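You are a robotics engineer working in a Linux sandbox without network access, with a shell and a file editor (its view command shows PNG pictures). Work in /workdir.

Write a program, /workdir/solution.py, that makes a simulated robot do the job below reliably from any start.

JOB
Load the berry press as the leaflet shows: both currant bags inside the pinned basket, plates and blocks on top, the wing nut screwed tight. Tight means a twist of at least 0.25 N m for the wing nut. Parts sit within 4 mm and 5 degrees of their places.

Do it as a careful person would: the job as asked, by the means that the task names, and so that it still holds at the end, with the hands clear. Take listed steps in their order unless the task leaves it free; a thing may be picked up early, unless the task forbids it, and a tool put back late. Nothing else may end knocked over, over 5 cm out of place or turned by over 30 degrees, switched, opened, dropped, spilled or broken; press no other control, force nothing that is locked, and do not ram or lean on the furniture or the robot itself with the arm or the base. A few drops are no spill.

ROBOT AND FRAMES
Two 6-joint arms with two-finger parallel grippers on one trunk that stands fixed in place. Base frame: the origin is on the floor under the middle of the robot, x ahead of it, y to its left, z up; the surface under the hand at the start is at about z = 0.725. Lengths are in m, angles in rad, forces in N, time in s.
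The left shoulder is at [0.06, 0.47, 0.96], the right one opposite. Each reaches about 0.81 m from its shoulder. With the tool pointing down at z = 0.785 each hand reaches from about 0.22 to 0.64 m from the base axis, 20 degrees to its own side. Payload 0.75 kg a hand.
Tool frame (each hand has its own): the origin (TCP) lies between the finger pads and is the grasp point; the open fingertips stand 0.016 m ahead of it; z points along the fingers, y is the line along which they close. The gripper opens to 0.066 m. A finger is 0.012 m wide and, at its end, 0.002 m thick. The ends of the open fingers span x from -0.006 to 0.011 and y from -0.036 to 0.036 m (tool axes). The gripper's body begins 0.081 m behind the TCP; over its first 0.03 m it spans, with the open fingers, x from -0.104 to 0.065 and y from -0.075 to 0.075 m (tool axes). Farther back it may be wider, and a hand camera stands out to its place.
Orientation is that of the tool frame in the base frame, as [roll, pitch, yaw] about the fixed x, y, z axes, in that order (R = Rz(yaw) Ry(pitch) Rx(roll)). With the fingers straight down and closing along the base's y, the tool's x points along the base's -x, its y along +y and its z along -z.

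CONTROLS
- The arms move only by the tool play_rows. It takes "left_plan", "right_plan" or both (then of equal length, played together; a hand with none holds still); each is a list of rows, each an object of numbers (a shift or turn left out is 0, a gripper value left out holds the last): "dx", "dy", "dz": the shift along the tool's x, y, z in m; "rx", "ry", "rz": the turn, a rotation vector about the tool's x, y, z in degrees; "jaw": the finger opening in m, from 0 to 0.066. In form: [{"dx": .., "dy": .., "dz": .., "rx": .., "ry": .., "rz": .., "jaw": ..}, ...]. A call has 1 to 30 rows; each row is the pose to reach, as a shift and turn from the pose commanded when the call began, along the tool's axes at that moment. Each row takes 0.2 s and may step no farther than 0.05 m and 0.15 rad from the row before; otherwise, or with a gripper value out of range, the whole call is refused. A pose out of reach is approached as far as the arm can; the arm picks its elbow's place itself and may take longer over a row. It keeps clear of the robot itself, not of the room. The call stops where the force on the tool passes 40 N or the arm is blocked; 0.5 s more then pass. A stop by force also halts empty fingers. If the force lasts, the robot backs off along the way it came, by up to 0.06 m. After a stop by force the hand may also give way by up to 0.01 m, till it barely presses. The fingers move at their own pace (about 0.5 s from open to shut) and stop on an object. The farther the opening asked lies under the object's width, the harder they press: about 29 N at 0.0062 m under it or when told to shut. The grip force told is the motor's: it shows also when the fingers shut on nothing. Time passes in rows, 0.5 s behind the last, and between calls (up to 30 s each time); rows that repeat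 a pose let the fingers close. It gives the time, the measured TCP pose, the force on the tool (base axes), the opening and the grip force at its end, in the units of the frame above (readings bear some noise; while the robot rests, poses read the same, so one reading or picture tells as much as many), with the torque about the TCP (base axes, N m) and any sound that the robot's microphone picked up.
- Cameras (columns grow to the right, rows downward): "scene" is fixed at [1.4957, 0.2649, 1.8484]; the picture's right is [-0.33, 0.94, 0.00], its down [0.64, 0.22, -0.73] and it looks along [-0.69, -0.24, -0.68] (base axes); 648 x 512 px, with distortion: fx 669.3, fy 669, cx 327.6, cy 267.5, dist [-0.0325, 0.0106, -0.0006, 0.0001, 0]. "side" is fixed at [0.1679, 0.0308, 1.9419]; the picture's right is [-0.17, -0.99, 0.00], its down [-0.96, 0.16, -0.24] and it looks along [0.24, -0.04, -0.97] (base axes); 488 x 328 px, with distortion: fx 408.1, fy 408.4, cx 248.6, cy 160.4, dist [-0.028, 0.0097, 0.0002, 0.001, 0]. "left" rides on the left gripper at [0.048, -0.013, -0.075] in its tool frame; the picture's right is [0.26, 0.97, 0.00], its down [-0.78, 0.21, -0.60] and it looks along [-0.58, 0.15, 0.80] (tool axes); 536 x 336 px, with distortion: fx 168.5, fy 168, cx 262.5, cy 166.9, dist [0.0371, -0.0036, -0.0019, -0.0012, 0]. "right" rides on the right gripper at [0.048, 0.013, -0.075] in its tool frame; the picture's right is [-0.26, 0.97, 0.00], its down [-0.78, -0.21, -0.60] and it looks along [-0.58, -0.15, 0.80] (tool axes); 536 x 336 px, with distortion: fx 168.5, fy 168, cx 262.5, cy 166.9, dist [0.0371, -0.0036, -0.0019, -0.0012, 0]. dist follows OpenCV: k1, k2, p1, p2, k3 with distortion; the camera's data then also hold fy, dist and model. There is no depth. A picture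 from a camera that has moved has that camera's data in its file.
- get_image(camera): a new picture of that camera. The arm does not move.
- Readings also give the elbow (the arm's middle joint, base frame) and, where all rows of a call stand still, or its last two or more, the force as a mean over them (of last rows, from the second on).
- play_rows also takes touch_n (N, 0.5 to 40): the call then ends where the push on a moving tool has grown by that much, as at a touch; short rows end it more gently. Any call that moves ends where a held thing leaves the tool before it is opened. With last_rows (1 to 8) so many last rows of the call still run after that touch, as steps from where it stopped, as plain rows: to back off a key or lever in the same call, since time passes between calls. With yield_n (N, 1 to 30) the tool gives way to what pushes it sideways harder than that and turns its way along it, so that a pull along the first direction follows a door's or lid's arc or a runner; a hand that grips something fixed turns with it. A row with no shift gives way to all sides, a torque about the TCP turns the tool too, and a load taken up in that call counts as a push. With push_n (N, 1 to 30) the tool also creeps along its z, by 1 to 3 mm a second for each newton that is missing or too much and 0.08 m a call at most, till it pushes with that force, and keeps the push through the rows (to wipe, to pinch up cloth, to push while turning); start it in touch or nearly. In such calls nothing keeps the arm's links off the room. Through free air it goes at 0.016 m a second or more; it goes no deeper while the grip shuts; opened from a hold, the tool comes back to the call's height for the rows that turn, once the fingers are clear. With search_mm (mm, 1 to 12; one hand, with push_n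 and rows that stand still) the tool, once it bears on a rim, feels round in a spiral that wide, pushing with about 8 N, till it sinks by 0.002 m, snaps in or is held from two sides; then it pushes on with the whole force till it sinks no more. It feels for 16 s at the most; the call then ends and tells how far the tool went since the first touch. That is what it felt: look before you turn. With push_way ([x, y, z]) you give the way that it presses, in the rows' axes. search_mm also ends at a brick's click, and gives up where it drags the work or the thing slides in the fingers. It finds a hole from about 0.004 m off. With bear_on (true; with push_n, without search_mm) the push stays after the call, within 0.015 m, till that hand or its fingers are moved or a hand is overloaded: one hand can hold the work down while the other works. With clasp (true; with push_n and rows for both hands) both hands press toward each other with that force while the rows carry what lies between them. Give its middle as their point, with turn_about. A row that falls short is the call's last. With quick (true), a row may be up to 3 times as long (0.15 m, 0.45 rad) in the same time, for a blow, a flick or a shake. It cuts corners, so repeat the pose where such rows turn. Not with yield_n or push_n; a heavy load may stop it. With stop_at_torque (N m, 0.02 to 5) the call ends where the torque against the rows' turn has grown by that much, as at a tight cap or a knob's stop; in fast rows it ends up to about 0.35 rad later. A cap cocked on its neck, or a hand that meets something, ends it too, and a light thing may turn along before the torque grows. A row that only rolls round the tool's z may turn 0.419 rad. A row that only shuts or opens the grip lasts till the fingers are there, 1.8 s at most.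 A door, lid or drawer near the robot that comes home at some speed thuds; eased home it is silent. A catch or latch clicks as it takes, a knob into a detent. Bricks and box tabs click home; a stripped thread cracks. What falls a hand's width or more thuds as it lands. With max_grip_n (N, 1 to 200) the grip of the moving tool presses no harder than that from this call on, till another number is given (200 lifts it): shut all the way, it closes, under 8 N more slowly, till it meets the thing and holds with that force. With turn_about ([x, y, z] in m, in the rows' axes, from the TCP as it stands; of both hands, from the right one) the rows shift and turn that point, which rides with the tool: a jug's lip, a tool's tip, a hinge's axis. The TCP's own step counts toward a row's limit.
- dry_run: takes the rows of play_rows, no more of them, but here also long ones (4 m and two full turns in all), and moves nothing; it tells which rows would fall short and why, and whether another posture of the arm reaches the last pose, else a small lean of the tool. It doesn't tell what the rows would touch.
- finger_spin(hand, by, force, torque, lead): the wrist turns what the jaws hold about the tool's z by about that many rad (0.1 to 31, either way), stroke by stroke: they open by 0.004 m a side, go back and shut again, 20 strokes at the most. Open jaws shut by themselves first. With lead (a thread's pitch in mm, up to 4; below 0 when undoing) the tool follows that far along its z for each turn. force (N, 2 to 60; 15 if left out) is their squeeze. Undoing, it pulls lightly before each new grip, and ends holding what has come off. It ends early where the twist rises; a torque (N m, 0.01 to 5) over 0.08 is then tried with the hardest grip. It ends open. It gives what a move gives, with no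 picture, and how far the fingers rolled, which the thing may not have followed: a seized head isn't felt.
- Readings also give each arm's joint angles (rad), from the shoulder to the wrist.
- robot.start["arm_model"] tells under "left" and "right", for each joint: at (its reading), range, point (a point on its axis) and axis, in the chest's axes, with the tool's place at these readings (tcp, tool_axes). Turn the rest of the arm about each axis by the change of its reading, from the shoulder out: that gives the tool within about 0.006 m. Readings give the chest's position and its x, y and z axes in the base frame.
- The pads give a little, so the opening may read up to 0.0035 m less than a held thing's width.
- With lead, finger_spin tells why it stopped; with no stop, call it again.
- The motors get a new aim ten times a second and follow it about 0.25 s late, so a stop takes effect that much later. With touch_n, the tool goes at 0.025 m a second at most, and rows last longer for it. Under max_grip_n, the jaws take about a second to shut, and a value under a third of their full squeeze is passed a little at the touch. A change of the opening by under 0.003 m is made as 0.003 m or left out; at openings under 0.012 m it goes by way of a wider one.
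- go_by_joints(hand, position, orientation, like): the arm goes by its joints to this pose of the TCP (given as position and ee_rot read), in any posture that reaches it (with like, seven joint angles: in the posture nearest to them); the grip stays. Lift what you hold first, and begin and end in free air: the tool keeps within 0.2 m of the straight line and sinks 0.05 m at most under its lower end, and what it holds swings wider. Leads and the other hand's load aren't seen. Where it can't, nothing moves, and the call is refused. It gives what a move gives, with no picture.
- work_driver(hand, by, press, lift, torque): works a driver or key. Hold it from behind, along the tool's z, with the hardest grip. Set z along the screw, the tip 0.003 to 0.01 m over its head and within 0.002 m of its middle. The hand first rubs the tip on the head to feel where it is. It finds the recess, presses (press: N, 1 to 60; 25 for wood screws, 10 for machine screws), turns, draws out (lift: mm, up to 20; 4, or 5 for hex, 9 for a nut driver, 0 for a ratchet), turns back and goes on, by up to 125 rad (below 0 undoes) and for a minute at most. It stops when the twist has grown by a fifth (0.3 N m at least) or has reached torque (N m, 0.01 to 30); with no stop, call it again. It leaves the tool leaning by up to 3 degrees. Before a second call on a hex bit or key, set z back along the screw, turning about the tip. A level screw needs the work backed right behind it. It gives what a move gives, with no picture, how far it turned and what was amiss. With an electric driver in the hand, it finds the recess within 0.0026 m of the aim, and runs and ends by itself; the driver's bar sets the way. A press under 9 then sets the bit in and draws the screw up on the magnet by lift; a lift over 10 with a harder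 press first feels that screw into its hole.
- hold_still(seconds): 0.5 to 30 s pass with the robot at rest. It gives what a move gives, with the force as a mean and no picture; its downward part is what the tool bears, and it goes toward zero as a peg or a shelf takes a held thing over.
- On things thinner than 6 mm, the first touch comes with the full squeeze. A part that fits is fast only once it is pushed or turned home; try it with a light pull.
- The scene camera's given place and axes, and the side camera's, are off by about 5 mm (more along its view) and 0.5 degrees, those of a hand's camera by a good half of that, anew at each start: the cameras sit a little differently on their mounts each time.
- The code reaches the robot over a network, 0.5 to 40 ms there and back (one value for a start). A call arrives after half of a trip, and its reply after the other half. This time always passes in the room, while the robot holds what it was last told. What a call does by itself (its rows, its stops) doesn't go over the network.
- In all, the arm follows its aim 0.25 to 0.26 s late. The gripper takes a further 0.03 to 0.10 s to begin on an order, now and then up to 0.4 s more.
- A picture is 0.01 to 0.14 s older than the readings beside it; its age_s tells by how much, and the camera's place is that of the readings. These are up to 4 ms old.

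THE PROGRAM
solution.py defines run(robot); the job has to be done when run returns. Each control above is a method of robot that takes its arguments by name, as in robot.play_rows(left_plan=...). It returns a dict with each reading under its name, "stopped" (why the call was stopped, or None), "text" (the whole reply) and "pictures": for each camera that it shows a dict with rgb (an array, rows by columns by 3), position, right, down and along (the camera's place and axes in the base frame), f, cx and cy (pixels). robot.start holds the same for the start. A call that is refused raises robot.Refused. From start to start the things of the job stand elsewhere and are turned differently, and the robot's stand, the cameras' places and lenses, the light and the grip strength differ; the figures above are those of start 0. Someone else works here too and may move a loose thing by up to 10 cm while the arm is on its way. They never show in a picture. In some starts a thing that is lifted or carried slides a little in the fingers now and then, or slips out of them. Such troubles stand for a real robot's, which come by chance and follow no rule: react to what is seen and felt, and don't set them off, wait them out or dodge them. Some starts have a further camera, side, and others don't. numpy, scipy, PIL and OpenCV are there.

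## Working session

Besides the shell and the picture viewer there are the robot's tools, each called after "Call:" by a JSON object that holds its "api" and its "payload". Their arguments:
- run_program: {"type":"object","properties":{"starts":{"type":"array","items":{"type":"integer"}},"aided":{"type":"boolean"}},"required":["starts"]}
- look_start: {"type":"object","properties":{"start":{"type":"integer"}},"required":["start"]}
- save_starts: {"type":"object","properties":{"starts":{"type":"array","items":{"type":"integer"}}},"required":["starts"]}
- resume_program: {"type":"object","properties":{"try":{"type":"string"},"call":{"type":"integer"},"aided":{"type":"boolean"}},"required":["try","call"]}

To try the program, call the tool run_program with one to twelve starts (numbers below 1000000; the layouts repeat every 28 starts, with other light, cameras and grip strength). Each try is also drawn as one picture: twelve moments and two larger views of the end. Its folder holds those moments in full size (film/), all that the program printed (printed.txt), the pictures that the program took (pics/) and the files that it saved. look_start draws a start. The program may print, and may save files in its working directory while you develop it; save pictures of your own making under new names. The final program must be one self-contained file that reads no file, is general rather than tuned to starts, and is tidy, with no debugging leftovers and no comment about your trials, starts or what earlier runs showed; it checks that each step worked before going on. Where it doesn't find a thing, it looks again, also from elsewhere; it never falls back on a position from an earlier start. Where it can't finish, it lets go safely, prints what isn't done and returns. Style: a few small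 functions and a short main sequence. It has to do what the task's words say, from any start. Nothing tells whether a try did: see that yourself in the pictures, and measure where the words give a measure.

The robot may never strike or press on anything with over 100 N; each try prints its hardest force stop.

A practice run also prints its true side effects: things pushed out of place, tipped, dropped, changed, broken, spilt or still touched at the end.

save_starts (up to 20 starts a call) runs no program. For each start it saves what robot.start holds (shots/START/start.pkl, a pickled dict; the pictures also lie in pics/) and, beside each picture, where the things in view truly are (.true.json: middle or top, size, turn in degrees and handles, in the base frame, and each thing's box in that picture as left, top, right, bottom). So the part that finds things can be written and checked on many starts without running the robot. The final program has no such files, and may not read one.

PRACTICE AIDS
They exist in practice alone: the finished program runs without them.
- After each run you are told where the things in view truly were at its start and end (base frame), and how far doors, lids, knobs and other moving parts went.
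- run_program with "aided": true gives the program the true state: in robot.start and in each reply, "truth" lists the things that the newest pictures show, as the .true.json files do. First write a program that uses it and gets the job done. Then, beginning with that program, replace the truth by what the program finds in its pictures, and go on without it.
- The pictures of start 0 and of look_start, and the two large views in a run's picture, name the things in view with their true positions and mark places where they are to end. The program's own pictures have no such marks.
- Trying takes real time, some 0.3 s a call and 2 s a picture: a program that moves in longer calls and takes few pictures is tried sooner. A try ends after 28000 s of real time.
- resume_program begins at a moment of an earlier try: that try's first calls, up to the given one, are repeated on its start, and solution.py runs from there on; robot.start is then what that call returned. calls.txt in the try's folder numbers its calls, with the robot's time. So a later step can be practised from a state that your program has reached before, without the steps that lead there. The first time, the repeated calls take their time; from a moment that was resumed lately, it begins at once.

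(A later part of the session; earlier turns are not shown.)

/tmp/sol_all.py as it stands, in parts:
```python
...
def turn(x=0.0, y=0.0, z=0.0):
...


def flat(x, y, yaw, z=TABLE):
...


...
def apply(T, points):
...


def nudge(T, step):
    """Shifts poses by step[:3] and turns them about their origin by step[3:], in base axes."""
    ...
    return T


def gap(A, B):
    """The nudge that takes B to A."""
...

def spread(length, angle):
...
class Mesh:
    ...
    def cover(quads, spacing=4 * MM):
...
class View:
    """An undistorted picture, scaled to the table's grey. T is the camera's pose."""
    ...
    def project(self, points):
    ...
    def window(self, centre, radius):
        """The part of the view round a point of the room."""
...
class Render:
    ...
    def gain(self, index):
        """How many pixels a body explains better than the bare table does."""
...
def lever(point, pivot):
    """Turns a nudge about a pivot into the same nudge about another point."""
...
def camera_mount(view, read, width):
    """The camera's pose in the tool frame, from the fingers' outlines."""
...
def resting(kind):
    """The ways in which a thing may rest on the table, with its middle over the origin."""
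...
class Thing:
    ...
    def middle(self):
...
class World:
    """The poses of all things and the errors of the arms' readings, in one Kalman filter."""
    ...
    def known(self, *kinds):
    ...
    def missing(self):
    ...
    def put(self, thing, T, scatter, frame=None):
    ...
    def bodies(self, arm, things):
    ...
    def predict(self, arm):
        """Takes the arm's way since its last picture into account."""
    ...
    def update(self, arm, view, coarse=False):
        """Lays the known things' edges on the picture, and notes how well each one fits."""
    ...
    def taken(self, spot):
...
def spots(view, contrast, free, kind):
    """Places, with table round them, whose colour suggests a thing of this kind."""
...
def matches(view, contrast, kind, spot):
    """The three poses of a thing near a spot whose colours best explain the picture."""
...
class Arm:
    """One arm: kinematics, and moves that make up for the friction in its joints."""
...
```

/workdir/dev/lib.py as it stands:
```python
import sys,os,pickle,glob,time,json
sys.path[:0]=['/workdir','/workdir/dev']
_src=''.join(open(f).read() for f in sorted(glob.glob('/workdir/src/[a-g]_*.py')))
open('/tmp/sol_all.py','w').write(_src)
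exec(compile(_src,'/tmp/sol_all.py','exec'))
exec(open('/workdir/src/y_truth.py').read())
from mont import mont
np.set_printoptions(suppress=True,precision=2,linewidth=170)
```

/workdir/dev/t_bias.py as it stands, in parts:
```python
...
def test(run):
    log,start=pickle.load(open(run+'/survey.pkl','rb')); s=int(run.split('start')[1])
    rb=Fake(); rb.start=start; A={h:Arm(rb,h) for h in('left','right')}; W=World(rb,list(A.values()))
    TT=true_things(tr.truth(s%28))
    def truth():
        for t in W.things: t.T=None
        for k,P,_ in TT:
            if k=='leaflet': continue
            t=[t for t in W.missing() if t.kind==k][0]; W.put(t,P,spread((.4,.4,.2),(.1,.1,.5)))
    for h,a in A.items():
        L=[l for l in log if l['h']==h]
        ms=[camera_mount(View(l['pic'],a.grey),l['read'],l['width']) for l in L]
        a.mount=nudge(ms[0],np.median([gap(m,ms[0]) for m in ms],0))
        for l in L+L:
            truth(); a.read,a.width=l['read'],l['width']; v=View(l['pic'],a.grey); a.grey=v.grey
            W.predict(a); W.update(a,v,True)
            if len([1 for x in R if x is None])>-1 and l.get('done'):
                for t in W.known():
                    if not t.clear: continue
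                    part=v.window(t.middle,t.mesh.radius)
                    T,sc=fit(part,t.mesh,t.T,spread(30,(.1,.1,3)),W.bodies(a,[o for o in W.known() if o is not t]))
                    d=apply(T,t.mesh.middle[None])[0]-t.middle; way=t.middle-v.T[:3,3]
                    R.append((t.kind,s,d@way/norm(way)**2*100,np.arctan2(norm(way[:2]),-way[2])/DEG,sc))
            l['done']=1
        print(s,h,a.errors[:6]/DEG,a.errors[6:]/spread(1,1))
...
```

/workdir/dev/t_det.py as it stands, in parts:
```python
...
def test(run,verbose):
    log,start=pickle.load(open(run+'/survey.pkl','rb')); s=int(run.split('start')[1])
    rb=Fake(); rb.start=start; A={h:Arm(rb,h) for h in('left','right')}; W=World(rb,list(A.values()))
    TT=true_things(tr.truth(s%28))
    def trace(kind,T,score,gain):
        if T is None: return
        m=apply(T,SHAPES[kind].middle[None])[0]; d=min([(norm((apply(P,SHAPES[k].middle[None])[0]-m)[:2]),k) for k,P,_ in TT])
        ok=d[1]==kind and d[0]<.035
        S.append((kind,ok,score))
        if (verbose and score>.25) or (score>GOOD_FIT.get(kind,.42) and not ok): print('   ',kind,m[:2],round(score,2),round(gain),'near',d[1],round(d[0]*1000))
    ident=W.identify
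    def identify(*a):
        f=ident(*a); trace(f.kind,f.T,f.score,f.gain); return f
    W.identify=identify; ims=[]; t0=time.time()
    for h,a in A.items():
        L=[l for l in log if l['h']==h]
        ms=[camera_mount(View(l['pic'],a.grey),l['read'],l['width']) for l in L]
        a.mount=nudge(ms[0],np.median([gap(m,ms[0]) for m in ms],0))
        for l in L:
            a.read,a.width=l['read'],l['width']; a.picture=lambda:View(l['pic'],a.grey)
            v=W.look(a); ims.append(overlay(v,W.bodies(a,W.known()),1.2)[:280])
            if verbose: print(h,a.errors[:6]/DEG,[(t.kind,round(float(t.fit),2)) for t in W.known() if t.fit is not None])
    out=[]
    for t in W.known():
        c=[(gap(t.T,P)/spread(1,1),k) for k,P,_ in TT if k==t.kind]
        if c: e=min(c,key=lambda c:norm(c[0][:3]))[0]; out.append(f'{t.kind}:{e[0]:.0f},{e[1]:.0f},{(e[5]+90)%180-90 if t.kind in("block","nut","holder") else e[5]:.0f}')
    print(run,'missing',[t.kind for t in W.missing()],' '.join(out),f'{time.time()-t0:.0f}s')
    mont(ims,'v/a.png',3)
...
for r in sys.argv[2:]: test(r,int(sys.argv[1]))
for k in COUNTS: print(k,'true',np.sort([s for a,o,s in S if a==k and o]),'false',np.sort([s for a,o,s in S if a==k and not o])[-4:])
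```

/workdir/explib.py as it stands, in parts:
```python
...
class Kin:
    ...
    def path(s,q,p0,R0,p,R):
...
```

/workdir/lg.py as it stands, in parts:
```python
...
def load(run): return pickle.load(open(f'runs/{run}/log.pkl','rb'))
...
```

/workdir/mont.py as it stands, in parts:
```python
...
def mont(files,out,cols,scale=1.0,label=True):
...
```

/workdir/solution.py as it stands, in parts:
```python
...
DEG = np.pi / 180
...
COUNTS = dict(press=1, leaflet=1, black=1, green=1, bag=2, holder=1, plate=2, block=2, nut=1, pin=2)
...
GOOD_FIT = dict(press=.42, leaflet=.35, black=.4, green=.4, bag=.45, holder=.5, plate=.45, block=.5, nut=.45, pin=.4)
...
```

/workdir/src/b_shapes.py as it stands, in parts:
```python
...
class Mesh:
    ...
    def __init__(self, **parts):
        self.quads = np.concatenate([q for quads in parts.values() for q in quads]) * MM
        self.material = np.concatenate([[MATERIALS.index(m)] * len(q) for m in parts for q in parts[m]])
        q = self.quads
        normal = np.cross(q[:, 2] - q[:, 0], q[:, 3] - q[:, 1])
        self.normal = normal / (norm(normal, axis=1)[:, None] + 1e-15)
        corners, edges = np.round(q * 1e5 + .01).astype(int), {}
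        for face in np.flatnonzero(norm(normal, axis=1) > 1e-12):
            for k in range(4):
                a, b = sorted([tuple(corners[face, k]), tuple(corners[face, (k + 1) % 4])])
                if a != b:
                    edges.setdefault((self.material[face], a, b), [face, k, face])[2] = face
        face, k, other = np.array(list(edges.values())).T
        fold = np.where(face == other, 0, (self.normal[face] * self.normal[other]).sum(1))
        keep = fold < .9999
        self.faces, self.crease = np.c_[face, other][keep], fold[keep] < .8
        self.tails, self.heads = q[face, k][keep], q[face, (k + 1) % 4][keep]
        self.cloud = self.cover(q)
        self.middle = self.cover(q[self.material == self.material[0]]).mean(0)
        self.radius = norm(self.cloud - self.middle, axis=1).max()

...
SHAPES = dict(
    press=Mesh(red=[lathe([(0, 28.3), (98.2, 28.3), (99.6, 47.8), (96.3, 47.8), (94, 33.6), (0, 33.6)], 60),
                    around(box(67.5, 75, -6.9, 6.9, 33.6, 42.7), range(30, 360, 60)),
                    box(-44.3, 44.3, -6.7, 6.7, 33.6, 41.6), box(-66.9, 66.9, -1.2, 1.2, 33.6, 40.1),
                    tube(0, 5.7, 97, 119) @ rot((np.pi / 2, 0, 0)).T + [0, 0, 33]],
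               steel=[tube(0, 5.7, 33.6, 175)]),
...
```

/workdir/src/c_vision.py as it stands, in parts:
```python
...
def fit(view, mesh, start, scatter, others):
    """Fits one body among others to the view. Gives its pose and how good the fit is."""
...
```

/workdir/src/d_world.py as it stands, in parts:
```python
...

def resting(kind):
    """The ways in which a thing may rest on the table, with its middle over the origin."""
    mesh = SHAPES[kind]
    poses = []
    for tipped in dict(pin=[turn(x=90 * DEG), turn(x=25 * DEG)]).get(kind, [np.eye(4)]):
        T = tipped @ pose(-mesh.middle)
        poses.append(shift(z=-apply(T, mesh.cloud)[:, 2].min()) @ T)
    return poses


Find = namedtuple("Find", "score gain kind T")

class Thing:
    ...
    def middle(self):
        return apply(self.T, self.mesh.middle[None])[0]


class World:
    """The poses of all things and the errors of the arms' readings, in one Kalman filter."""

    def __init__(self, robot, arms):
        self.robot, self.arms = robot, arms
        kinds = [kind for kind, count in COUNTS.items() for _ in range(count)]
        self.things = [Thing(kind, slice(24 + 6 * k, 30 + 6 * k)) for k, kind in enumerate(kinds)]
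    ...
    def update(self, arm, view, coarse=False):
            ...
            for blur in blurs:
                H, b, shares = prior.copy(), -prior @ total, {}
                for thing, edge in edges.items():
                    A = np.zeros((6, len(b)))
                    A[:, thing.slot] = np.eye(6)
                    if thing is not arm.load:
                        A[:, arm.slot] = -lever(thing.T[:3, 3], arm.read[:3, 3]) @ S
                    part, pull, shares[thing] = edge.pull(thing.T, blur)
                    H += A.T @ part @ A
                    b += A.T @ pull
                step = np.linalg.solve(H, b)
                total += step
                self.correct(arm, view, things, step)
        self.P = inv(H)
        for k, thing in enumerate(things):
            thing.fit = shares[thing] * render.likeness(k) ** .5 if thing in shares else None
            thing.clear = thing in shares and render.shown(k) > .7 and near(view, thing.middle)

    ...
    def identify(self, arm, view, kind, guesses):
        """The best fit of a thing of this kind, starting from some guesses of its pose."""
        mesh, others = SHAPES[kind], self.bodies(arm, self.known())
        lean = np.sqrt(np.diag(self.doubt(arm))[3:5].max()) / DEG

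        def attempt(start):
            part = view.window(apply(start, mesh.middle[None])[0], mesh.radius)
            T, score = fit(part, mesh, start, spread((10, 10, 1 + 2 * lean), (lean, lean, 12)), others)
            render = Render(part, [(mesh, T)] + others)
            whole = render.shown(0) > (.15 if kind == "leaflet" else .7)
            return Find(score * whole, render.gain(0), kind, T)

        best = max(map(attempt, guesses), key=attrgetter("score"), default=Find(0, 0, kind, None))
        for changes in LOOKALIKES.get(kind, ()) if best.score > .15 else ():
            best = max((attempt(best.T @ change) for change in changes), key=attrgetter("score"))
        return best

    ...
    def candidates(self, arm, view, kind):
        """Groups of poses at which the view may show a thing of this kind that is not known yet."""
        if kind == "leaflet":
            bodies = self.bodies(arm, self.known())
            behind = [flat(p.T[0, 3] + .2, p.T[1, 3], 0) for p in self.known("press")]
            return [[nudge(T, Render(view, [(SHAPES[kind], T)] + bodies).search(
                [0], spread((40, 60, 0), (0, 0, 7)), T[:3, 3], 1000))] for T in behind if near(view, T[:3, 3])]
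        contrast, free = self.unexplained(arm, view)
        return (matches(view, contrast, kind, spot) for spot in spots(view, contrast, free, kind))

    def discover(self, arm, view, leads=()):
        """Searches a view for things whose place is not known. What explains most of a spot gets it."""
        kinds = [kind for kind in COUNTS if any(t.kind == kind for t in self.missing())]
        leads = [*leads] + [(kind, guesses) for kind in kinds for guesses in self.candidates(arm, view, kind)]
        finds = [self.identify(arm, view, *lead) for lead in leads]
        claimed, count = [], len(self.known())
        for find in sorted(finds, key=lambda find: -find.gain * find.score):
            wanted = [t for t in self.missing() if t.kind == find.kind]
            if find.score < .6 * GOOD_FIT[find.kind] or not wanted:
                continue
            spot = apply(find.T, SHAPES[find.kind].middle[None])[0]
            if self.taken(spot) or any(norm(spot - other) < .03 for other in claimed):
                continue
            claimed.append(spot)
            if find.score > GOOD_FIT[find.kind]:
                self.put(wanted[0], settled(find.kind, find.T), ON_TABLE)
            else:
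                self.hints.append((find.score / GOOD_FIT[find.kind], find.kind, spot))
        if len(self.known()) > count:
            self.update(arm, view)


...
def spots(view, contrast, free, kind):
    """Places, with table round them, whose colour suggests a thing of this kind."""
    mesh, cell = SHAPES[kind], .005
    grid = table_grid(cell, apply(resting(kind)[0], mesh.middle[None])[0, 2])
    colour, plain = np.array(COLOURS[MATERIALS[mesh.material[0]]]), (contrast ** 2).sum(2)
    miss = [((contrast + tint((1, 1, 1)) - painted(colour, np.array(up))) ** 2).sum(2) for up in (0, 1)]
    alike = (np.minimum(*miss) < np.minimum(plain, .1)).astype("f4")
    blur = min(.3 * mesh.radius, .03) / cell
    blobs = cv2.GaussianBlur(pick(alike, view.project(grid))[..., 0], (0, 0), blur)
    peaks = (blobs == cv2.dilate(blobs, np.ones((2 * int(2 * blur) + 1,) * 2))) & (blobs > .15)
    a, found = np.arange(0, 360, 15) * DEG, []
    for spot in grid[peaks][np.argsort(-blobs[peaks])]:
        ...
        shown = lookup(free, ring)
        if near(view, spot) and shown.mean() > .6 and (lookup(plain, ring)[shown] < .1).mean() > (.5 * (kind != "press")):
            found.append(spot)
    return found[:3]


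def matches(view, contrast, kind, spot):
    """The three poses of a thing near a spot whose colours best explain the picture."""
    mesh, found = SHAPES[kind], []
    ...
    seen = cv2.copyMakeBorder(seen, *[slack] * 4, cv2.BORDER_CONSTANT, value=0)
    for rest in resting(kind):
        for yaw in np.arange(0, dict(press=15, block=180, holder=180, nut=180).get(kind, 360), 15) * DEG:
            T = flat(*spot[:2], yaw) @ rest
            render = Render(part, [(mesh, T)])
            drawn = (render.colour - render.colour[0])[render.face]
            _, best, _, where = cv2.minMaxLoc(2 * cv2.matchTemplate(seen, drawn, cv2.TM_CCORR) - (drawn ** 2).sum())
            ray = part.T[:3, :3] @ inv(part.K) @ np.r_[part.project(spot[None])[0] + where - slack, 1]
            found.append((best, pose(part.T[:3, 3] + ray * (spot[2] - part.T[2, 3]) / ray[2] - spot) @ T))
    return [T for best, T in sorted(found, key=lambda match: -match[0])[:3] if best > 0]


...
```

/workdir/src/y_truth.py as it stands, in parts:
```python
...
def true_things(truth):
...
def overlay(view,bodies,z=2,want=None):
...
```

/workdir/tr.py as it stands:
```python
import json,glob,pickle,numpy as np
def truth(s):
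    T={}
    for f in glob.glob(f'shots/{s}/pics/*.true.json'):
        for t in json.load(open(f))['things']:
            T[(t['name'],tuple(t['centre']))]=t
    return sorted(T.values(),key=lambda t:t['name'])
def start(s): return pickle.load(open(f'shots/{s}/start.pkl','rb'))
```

View /workdir/v/a.png

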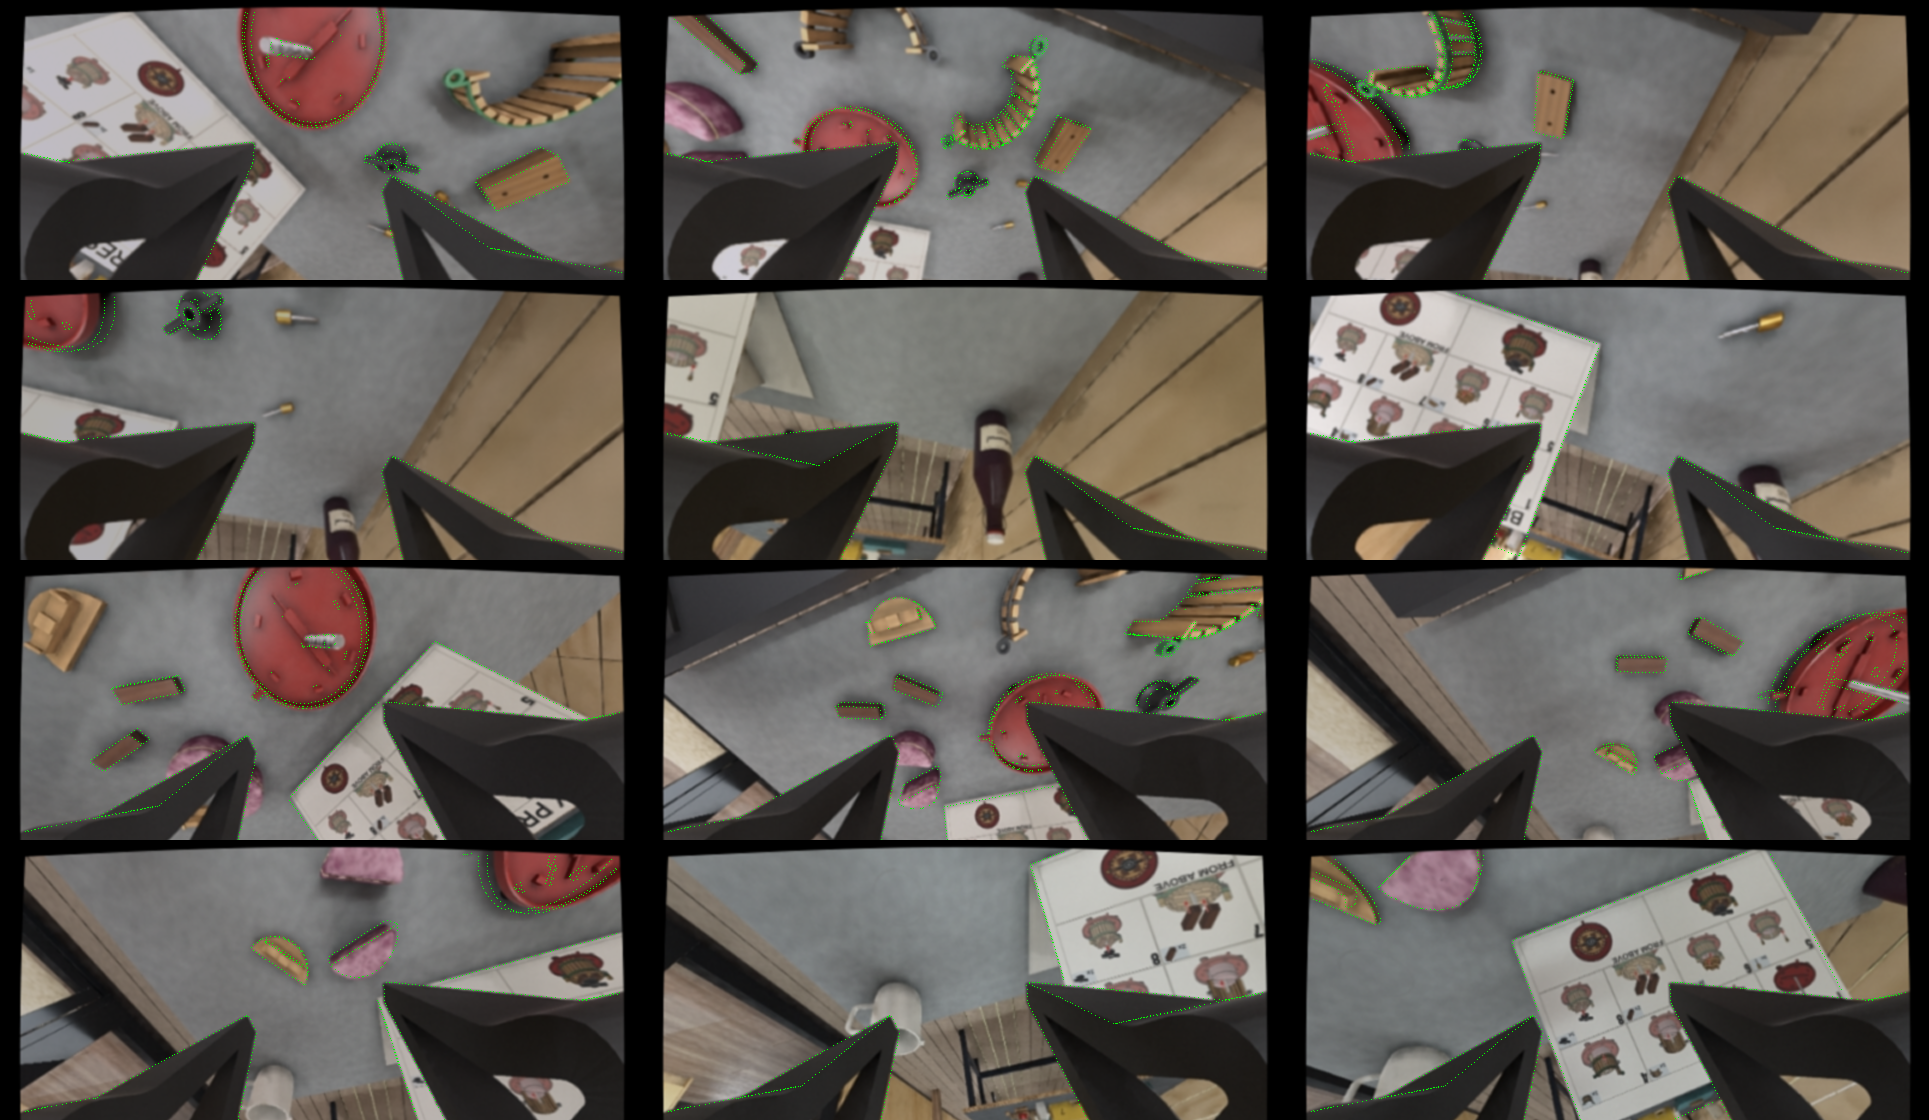

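```bash
cd /workdir; export OMP_NUM_THREADS=1; cat > dev/ed.py <<'EOF'
def sub(f,a,b,cnt=1):
    f=f if '/' in f else __import__('glob').glob('/workdir/src/'+f+'_*.py')[0]
    s=open(f).read(); assert a in s,(f,a); open(f,'w').write(s.replace(a,b,cnt))
def between(f,a,b,new):
    f=f if '/' in f else __import__('glob').glob('/workdir/src/'+f+'_*.py')[0]
    s=open(f).read(); i=s.index(a); j=s.index(b,i) if b else len(s); open(f,'w').write(s[:i]+new+s[j:])
EOF
python - <<'EOF'
import sys; sys.path[:0]=['/workdir/dev']
from ed import *
sub('d','''                    H += A.T @ part @ A
                    b += A.T @ pull
''','''                    K = A.T @ inv(np.eye(6) + part @ thing.slop(view))
                    H += K @ part @ A
                    b += K @ pull
''')
sub('d','''        return apply(self.T, self.mesh.middle[None])[0]
''','''        return apply(self.T, self.mesh.middle[None])[0]

    def slop(self, view):
        """The covariance of what flaws of the model and of the picture do to one fit."""
        way = self.middle - view.T[:3, 3]
        L = lever(self.T[:3, 3], self.middle)
        doubt = block_diag(np.outer(way, way) * .007 ** 2 + np.eye(3) * (way @ way) * .001 ** 2, np.eye(3) * (.7 * DEG) ** 2)
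        return L @ doubt @ L.T * dict(bag=6, leaflet=400).get(self.kind, 1)
''')
sub('b','''        self.middle = self.cover(q[self.material == self.material[0]]).mean(0)
''','''        main = self.cover(q[self.material == self.material[0]])
        self.middle, self.bulk = main.mean(0), norm(main.std(0))
''')
sub('d',"blur = min(.3 * mesh.radius, .03) / cell","blur = .45 * mesh.bulk / cell")
sub('d',"shown.mean() > .6","shown.mean() > .4")
sub('d','"score gain kind T"','"score gain kind T whole"')
sub('d',"return Find(score * whole, render.gain(0), kind, T)","return Find(score, render.gain(0), kind, T, whole)")
sub('d',"Find(0, 0, kind, None)","Find(0, 0, kind, None, False)")
sub('d',"if find.score > GOOD_FIT[find.kind]:","if find.whole and find.score > GOOD_FIT[find.kind]:")
sub('dev/t_det.py',"f'{time.time()-t0:.0f}s')","f'{time.time()-t0:.0f}s'); print('    hints',[(k,round(s,1),p[:2].round(2).tolist()) for s,k,p in sorted(W.hints,key=lambda h:-h[0]) if k in [t.kind for t in W.missing()] and not W.taken(p)][:5],'true',[(k,P[:2,3].round(2).tolist()) for k,P,_ in TT if k in [t.kind for t in W.missing()]])")
sub('dev/t_det.py',"and not ok)","and not ok and kind!='leaflet')")
sub('dev/t_det.py',"for k in COUNTS: print","for k in COUNTS if len(sys.argv)>6 else (): print")
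EOF
(python dev/t_det.py 0 runs/014_start{0,7,15} > /tmp/o1 2>&1 &  python dev/t_det.py 0 runs/014_start{17,21,26} > /tmp/o2 2>&1; wait); cut -c1-300 /tmp/o1 /tmp/o2
```

```text
    pin [0.37 0.21] 0.55 22 near pin 37
runs/014_start0 missing ['block', 'block'] press:5,6,-1 black:-4,4,0 green:-1,4,-0 bag:-3,6,0 bag:-7,-3,1 holder:-3,3,0 plate:-6,-4,0 plate:-8,-3,1 nut:-4,4,0 pin:7,-58,-49 pin:-3,4,0 39s
    hints [] true [('block', [0.44, -0.26]), ('block', [0.4, -0.34])]
    black [0.3  0.19] 0.44 2631 near green 5
    pin [0.52 0.34] 0.4 0 near pin 44
runs/014_start7 missing ['black'] press:-2,2,1 leaflet:-16,-3,0 green:-7,-1,1 bag:-8,-3,1 bag:-11,-1,-2 holder:-9,0,-0 plate:-7,3,-1 plate:-10,-1,0 block:-7,4,-1 block:-8,2,-0 nut:-9,-1,0 pin:-11,-2,0 pin:-9,-2,-0 26s
    hints [] true [('black', [0.28, 0.01])]
    block [0.64 0.14] 0.53 88 near black 52
    block [0.76 0.14] 0.53 156 near black 80
runs/014_start15 missing ['pin', 'pin'] press:8,8,-1 black:-5,9,1 green:-2,9,0 bag:-2,-3,-1 bag:-3,-4,-2 holder:-5,10,-0 plate:-2,-2,-1 plate:-5,-4,-0 block:1,-3,-2 block:-4,-4,1 nut:-7,10,-0 29s
    hints [('pin', np.float64(0.9), [0.44, 0.28]), ('pin', np.float64(0.6), [0.71, 0.16])] true [('pin', [0.62, 0.38]), ('pin', [0.41, 0.3])]
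    pin [0.38 0.35] 0.44 11 near pin 46
runs/014_start17 missing [] press:5,15,-2 leaflet:-11,0,-1 black:-7,-3,0 green:-7,-2,0 bag:-6,1,0 bag:-4,-0,-1 holder:-7,-4,-0 plate:-7,3,-1 plate:-8,2,-1 block:-7,3,-0 block:-6,-1,1 nut:-6,-5,-0 pin:-34,-36,26 pin:9,57,107 28s
    hints [] true []
    black [0.45 0.2 ] 0.41 700 near green 11
runs/014_start21 missing [] press:4,4,-0 leaflet:-2,-8,0 black:-2,-2,-0 green:-4,-3,-0 bag:-1,-2,0 bag:-0,-4,-1 holder:-3,-1,1 plate:-2,-1,-0 plate:-1,-4,-1 block:-2,-1,0 block:-0,-7,-0 nut:-4,-1,-0 pin:3,5,42 pin:-3,-3,-2 23s
    hints [] true []
    pin [0.33 0.28] 0.46 15 near pin 39
runs/014_start26 missing ['pin'] press:-4,-1,-0 black:-4,0,-0 green:-7,0,-0 bag:-7,-3,-0 bag:-9,-5,0 holder:-6,-0,-1 plate:-7,-7,-0 plate:-8,-5,-0 block:-8,-3,0 block:-7,-6,1 nut:-7,-0,-0 pin:-7,-1,0 32s
    hints [('pin', np.float64(1.0), [0.3, 0.34])] true [('pin', [0.3, 0.32]), ('pin', [0.32, 0.33])]
```

```bash
cd /workdir; export OMP_NUM_THREADS=1; (python dev/t_det.py 1 runs/014_start0 2>&1 | grep -E "block|right" | cut -c1-150 | tail -22 >/tmp/o1 & python dev/t_det.py 1 runs/014_start15 2>&1 | grep -E "pin|left" | cut -c1-150  | head -20 > /tmp/o2; wait); cat /tmp/o1 /tmp/o2; python dev/t_det.py 0 runs/014_start15 >/dev/null
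```

```text
    block [0.56 0.05] 0.25 -97 near black 77
    block [ 0.3  -0.11] 0.28 553 near bag 101
    block [0.5  0.28] 0.48 129 near holder 13
    block [0.3  0.09] 0.27 338 near pin 128
    block [0.3  0.27] 0.27 349 near pin 130
    block [0.3  0.19] 0.28 596 near pin 89
    block [0.48 0.31] 0.34 325 near holder 23
    block [0.77 0.09] 0.29 170 near black 158
right [-0.92 -0.5  -0.47  2.7   0.53  0.89] [('press', 0.31), ('black', 0.58), ('green', 0.55), ('bag', 0.63)]
    block [ 0.19 -0.27] 0.25 604 near block 224
    block [ 0.19 -0.27] 0.26 603 near block 224
right [-1.08 -0.74 -0.96  2.94  1.27  1.14] [('press', 0.35), ('bag', 0.58), ('holder', 0.76), ('plate', 0.41), ('pin', 0.46)]
right [-0.88 -0.29 -0.17  2.38  0.96  1.14] [('green', 0.53), ('bag', 0.65), ('plate', 0.45)]
    block [ 0.72 -0.49] 0.47 115 near plate 28
    block [ 0.52 -0.35] 0.43 181 near plate 22
    block [ 0.63 -0.39] 0.29 41 near bag 23
right [-0.75 -1.15 -1.45  1.86  1.71  1.21] [('press', 0.39), ('black', 0.15), ('bag', 0.66), ('plate', 0.66), ('plate', 0.59)]
right [-0.8  -1.27 -1.69  1.81  1.87  1.03] [('bag', 0.62), ('plate', 0.55)]
    block [ 0.8 -0.1] 0.28 106 near press 237
right [-0.62 -0.95 -1.44  1.59  1.86  1.2 ] [('press', 0.44), ('leaflet', 0.55), ('black', 0.28), ('bag', 0.56), ('plate', 0.64), ('plate', 0.63)]
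runs/014_start0 missing ['block', 'block'] press:5,6,-1 black:-4,4,0 green:-1,4,-0 bag:-3,6,0 bag:-7,-3,1 holder:-3,3,0 plate:-6,-4,0 plate:-8,-3,1 nu
    hints [] true [('block', [0.44, -0.26]), ('block', [0.4, -0.34])]
    pin [0.44 0.25] 0.51 24 near pin 20
left [-0.19 -1.23 -1.64  0.47  2.24  0.33] [('press', 0.54), ('nut', 0.61), ('pin', 0.51)]
    block [0.34 0.26] 0.25 161 near pin 105
left [ 0.15 -1.04 -1.04 -0.36  1.66  2.95] [('press', 0.48), ('green', 0.42), ('holder', 0.69), ('nut', 0.65)]
left [ 0.19 -1.11 -0.94 -0.42  0.41  1.76] [('press', 0.25), ('green', 0.41), ('holder', 0.64), ('nut', 0.47)]
    pin [0.55 0.4 ] 0.48 20 near pin 19
    pin [0.44 0.28] 0.37 10 near pin 17
left [-0.14 -1.13 -1.34  0.37  0.82  1.06] [('press', 0.49), ('green', 0.44), ('holder', 0.66), ('nut', 0.55), ('pin', 0.44)]
left [-0.1  -1.2  -1.41  0.33  0.77  1.28] [('nut', 0.56)]
left [-0.07 -1.04 -1.26  0.33  0.58  1.48] [('press', 0.61), ('black', 0.45), ('holder', 0.65), ('nut', 0.63)]
runs/014_start15 missing ['pin', 'pin'] press:8,8,-1 black:-5,9,1 green:-2,9,0 bag:-2,-3,-1 bag:-3,-4,-2 holder:-5,10,-0 plate:-2,-2,-1 plate:-5,-4,-0
    hints [('pin', np.float64(0.9), [0.44, 0.28]), ('pin', np.float64(0.6), [0.71, 0.16])] true [('pin', [0.62, 0.38]), ('pin', [0.41, 0.3])]
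```

View /workdir/v/a.png

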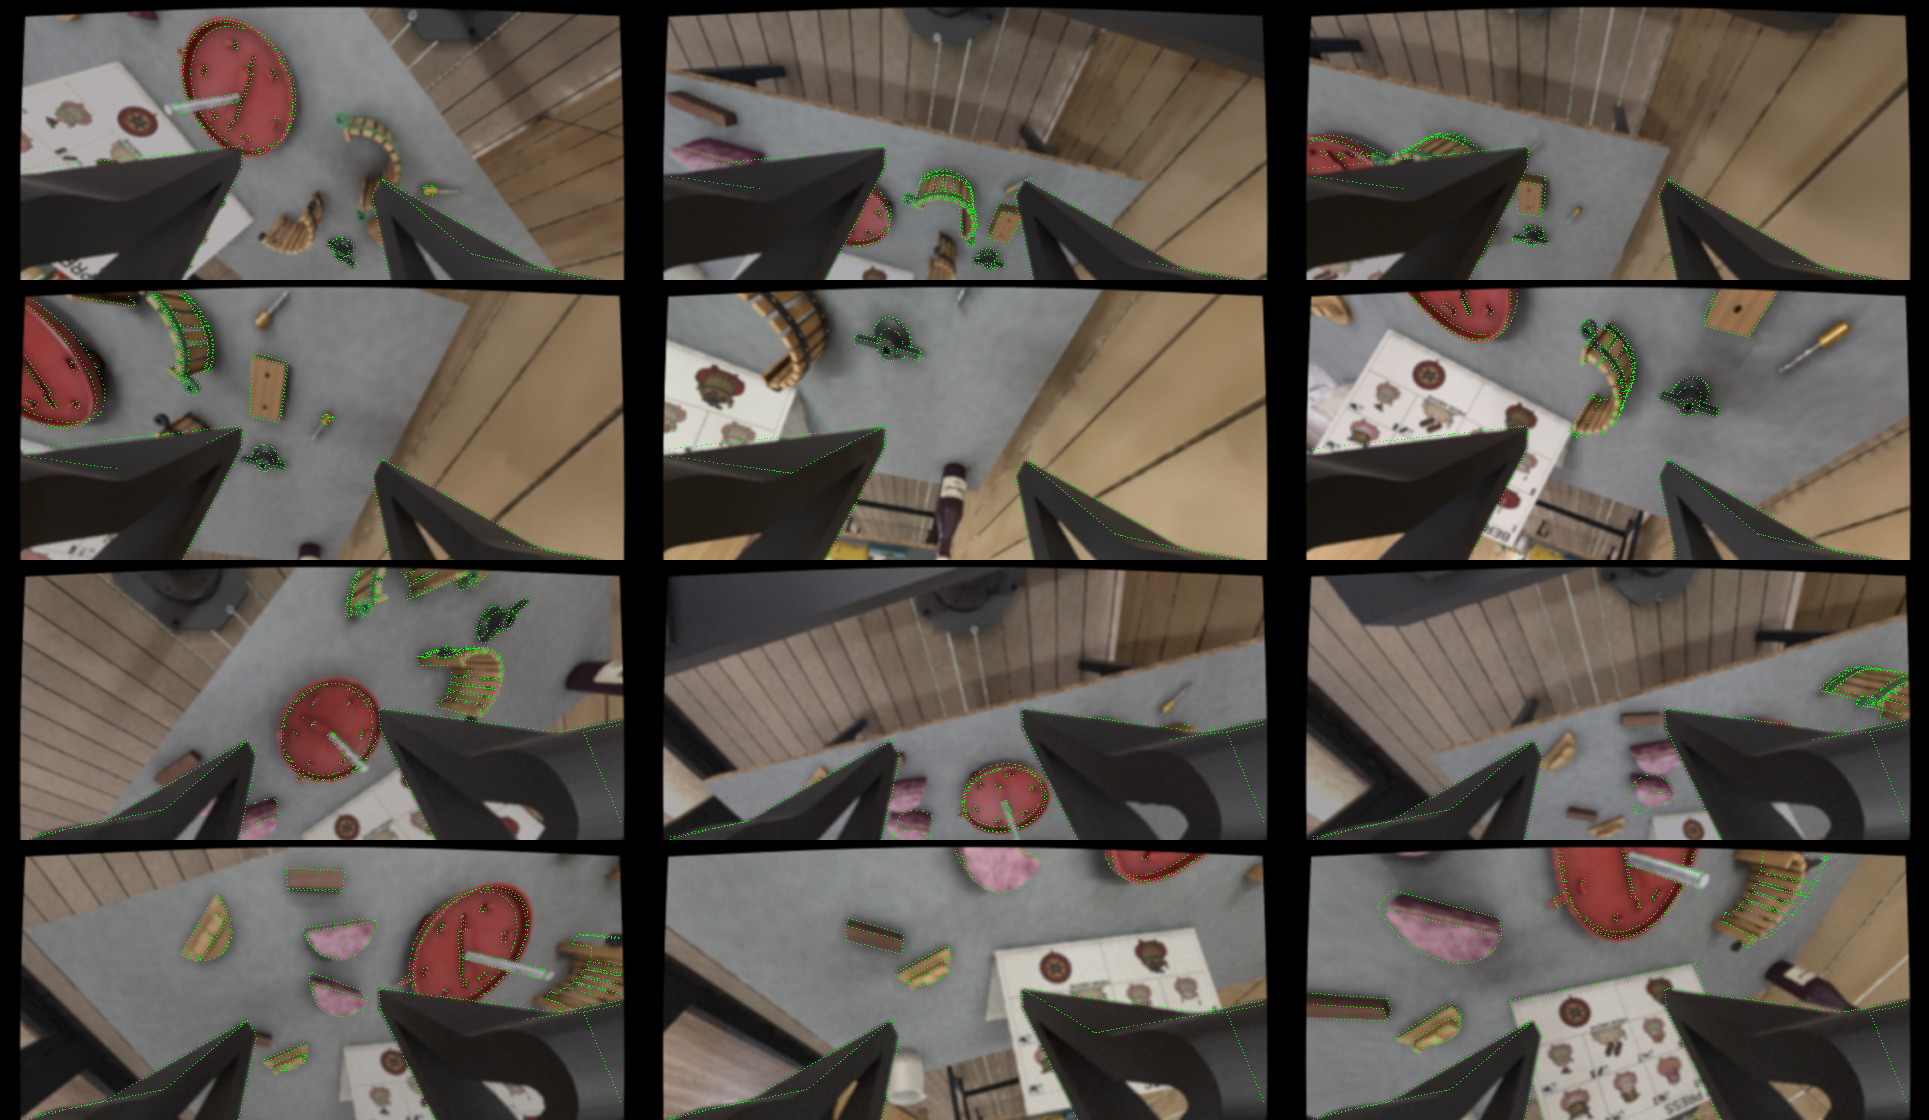

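```bash
cd /workdir; export OMP_NUM_THREADS=1; python - <<'EOF'
import sys; sys.path[:0]=['/workdir/dev']
from ed import *
between('d','        doubt = block_diag(np.outer(way','        return L @ doubt','''        shifts = (way @ way) * (np.outer(way, way) * (.002 / self.mesh.bulk) ** 2 + np.eye(3) * .001 ** 2)
        doubt = block_diag(shifts, np.eye(3) * (.4 * DEG + norm(way) * .002 / self.mesh.bulk) ** 2)
''')
sub('d','''def resting(kind):
    """The ways in which a thing may rest on the table, with its middle over the origin."""
    mesh = SHAPES[kind]
    poses = []
    for tipped in dict(pin=[turn(x=90 * DEG), turn(x=25 * DEG)]).get(kind, [np.eye(4)]):
''','''def resting(kind, propped=True):
    """The ways in which a thing may rest on the table, with its middle over the origin."""
    mesh = SHAPES[kind]
    poses = []
    for tipped in dict(pin=[turn(x=90 * DEG), turn(x=25 * DEG)][:1 + propped]).get(kind, [np.eye(4)]):
''')
sub('d','''        return (matches(view, contrast, kind, spot) for spot in spots(view, contrast, free, kind))
''','''        props = [apply(t.T, t.mesh.cloud)[:, :2] for t in self.known("holder")]
        return [matches(view, contrast, kind, spot, any(norm(p - spot[:2], axis=1).min() < .02 for p in props))
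                for spot in spots(view, contrast, free, kind)]
''')
sub('d','def matches(view, contrast, kind, spot):','def matches(view, contrast, kind, spot, propped):')
sub('d','''    for rest in resting(kind):
        for yaw''','''    for rest in resting(kind, propped):
        for yaw''')
sub('d',"T = flat(*spot[:2], yaw) @ rest\n","T = flat(*spot[:2], yaw) @ rest\n            middle = apply(T, mesh.middle[None])[0]\n")
sub('d',"np.r_[part.project(spot[None])[0] + where - slack, 1]","np.r_[part.project(middle[None])[0] + where - slack, 1]")
sub('d',"ray * (spot[2] - part.T[2, 3]) / ray[2] - spot) @ T","ray * (middle[2] - part.T[2, 3]) / ray[2] - middle) @ T")
sub('d',"return found[:3]","return found[:4]")
EOF
(python dev/t_det.py 0 runs/014_start{0,7,15} > /tmp/o1 2>&1 &  python dev/t_det.py 0 runs/014_start{17,21,26} > /tmp/o2 2>&1; wait); cut -c1-300 /tmp/o1 /tmp/o2
```

```text
runs/014_start0 missing ['block'] press:6,8,179 black:-3,4,0 green:-0,4,-0 bag:-2,6,-0 bag:-6,-3,1 holder:-3,4,1 plate:-5,-4,0 plate:-7,-3,0 block:-1,-5,-1 nut:-4,3,-0 pin:0,8,-3 pin:-2,4,0 44s
    hints [('block', np.float64(0.7), [0.21, -0.51])] true [('block', [0.44, -0.26]), ('block', [0.4, -0.34])]
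    black [0.3  0.19] 0.44 2631 near green 5
runs/014_start7 missing ['black'] press:-2,1,0 leaflet:-13,-3,-0 green:-7,-2,0 bag:-9,-2,1 bag:-12,0,-2 holder:-8,-1,-0 plate:-7,2,-1 plate:-11,-0,1 block:-8,3,-1 block:-9,1,-0 nut:-9,-2,-0 pin:-10,-2,0 pin:-10,-2,0 27s
    hints [] true [('black', [0.28, 0.01])]
    block [0.64 0.14] 0.55 88 near black 53
    block [0.76 0.14] 0.53 158 near black 81
runs/014_start15 missing [] press:9,16,-0 black:-4,6,1 green:-2,8,-0 bag:-2,0,-2 bag:-4,0,-2 holder:-4,9,-1 plate:-4,3,-1 plate:-5,0,0 block:-0,2,-3 block:-4,0,1 nut:-7,8,-0 pin:-4,9,-1 pin:-5,10,-2 43s
    hints [] true []
runs/014_start17 missing [] press:4,1,-1 leaflet:-22,-6,2 black:-6,-1,-0 green:-6,-0,0 bag:-0,-10,1 bag:-1,-8,0 holder:-5,-2,0 plate:2,-5,-0 plate:-2,-3,0 block:-0,2,1 block:2,-7,0 nut:-4,-3,-0 pin:-5,-1,0 pin:-4,-1,1 31s
    hints [] true []
    black [0.45 0.19] 0.41 696 near green 15
runs/014_start21 missing ['pin'] press:6,3,-0 leaflet:-3,-6,-0 black:-2,-2,-0 green:-5,-4,-0 bag:-3,-1,0 bag:-4,-2,-1 holder:-3,-2,1 plate:-4,-0,-0 plate:-3,-2,-1 block:-3,0,0 block:-3,-3,-0 nut:-4,-2,0 pin:-4,-3,-1 34s
    hints [('pin', np.float64(0.7), [0.56, 0.17]), ('pin', np.float64(0.6), [0.48, 0.23]), ('pin', np.float64(0.6), [0.29, -0.43])] true [('pin', [0.39, 0.12]), ('pin', [0.32, 0.3])]
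    pin [0.32 0.34] 0.55 18 near pin 39
runs/014_start26 missing [] press:-0,-3,-0 black:-6,-1,-0 green:-9,-1,-0 bag:-8,-2,-1 bag:-11,-4,-0 holder:-8,-2,-1 plate:-10,-4,0 plate:-11,-3,-1 block:-8,-2,0 block:-9,-3,0 nut:-9,-2,-0 pin:-7,-5,0 pin:-8,-2,-0 29s
    hints [] true []
```

```bash
cd /workdir; export OMP_NUM_THREADS=1; python - <<'EOF'
import tr
for s in (0,7,15,17,21,26):
    T=tr.truth(s); T=T['things'] if isinstance(T,dict) else T
    print([{k:v for k,v in t.items() if k not in('box','name')} for t in T if t['name']=='berry press'])
EOF
cat > /tmp/t.py <<'EOF'
from lib import *
import tr
class Fake: pass
ims=[]
for run in ['runs/014_start15','runs/014_start21']:
    log,start=pickle.load(open(run+'/survey.pkl','rb')); s=int(run.split('start')[1])
    rb=Fake(); rb.start=start; A={h:Arm(rb,h) for h in('left','right')}; W=World(rb,list(A.values()))
    TT=true_things(tr.truth(s%28)); PT=[P for k,P,_ in TT if k=='press'][0]
    def truth():
        for t in W.things: t.T=None
        for k,P,_ in TT:
            if k in('leaflet','press'): continue
            t=[t for t in W.missing() if t.kind==k][0]; W.put(t,P,spread((.4,.4,.2),(.1,.1,.5)))
    for h,a in A.items():
        L=[l for l in log if l['h']==h]
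        ms=[camera_mount(View(l['pic'],a.grey),l['read'],l['width']) for l in L]
        a.mount=nudge(ms[0],np.median([gap(m,ms[0]) for m in ms],0))
        for i,l in enumerate(L+L):
            truth(); a.read,a.width=l['read'],l['width']; v=View(l['pic'],a.grey); a.grey=v.grey
            W.predict(a); W.update(a,v,True)
            if i in(6,9):
                T,sc=fit(v,SHAPES['press'],PT,spread((10,10,.3),(.1,.1,3)),W.bodies(a,W.known()))
                print(s,h,i,gap(T,PT)/spread(1,1),sc)
                part=v.window(PT[:3,3]+[0,0,.04],.08); im=overlay(part,[(SHAPES['press'],PT)],3); ims.append(cv2.resize(im,(480,480*im.shape[0]//im.shape[1]))[:480])
ims=[cv2.copyMakeBorder(i,0,480-i.shape[0],0,0,0) for i in ims]
mont(ims,'v/a.png',4)
EOF
cd dev; cp /tmp/t.py t_x.py; cd ..; python dev/t_x.py
```

```text
[{'centre': [0.55, -0.1, 0.812], 'size': [0.2, 0.219, 0.175], 'yaw': -90.0, 'tilt': 0, 'foot_top_z': [0.725, 0.9]}]
[{'centre': [0.459, -0.028, 0.812], 'size': [0.2, 0.219, 0.175], 'yaw': -6.0, 'tilt': 0, 'foot_top_z': [0.725, 0.9]}]
[{'centre': [0.58, -0.087, 0.812], 'size': [0.2, 0.219, 0.175], 'yaw': 10.0, 'tilt': 0, 'foot_top_z': [0.725, 0.9]}]
[{'centre': [0.4, -0.1, 0.812], 'size': [0.2, 0.219, 0.175], 'yaw': -90.0, 'tilt': 0, 'foot_top_z': [0.725, 0.9]}]
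[{'centre': [0.397, -0.037, 0.812], 'size': [0.2, 0.219, 0.175], 'yaw': -88.0, 'tilt': 0, 'foot_top_z': [0.725, 0.9]}]
[{'centre': [0.49, -0.057, 0.812], 'size': [0.2, 0.219, 0.175], 'yaw': -98.0, 'tilt': 0, 'foot_top_z': [0.725, 0.9]}]
15 left 6 [-0.57  0.2   0.02 -0.01  0.01  0.41] 0.5566022179778267
15 left 9 [-2.38  0.91 -0.01 -0.    0.    0.09] 0.6546270118268945
15 right 6 [-1.18  0.66 -0.05  0.    0.   -0.41] 0.5400783647476927
15 right 9 [-0.17  0.51  0.01  0.    0.01  0.07] 0.5843569152774509
21 left 6 [ 0.15  0.97 -0.   -0.    0.   -0.24] 0.5368006235524061
21 left 9 [ 0.29  1.6  -0.   -0.    0.   -0.06] 0.5118667488345294
21 right 6 [-1.12  0.76 -0.08  0.    0.01 -0.  ] 0.5206546755928202
21 right 9 [-0.41 -1.35 -0.   -0.    0.    0.88] 0.6270035969304859
```

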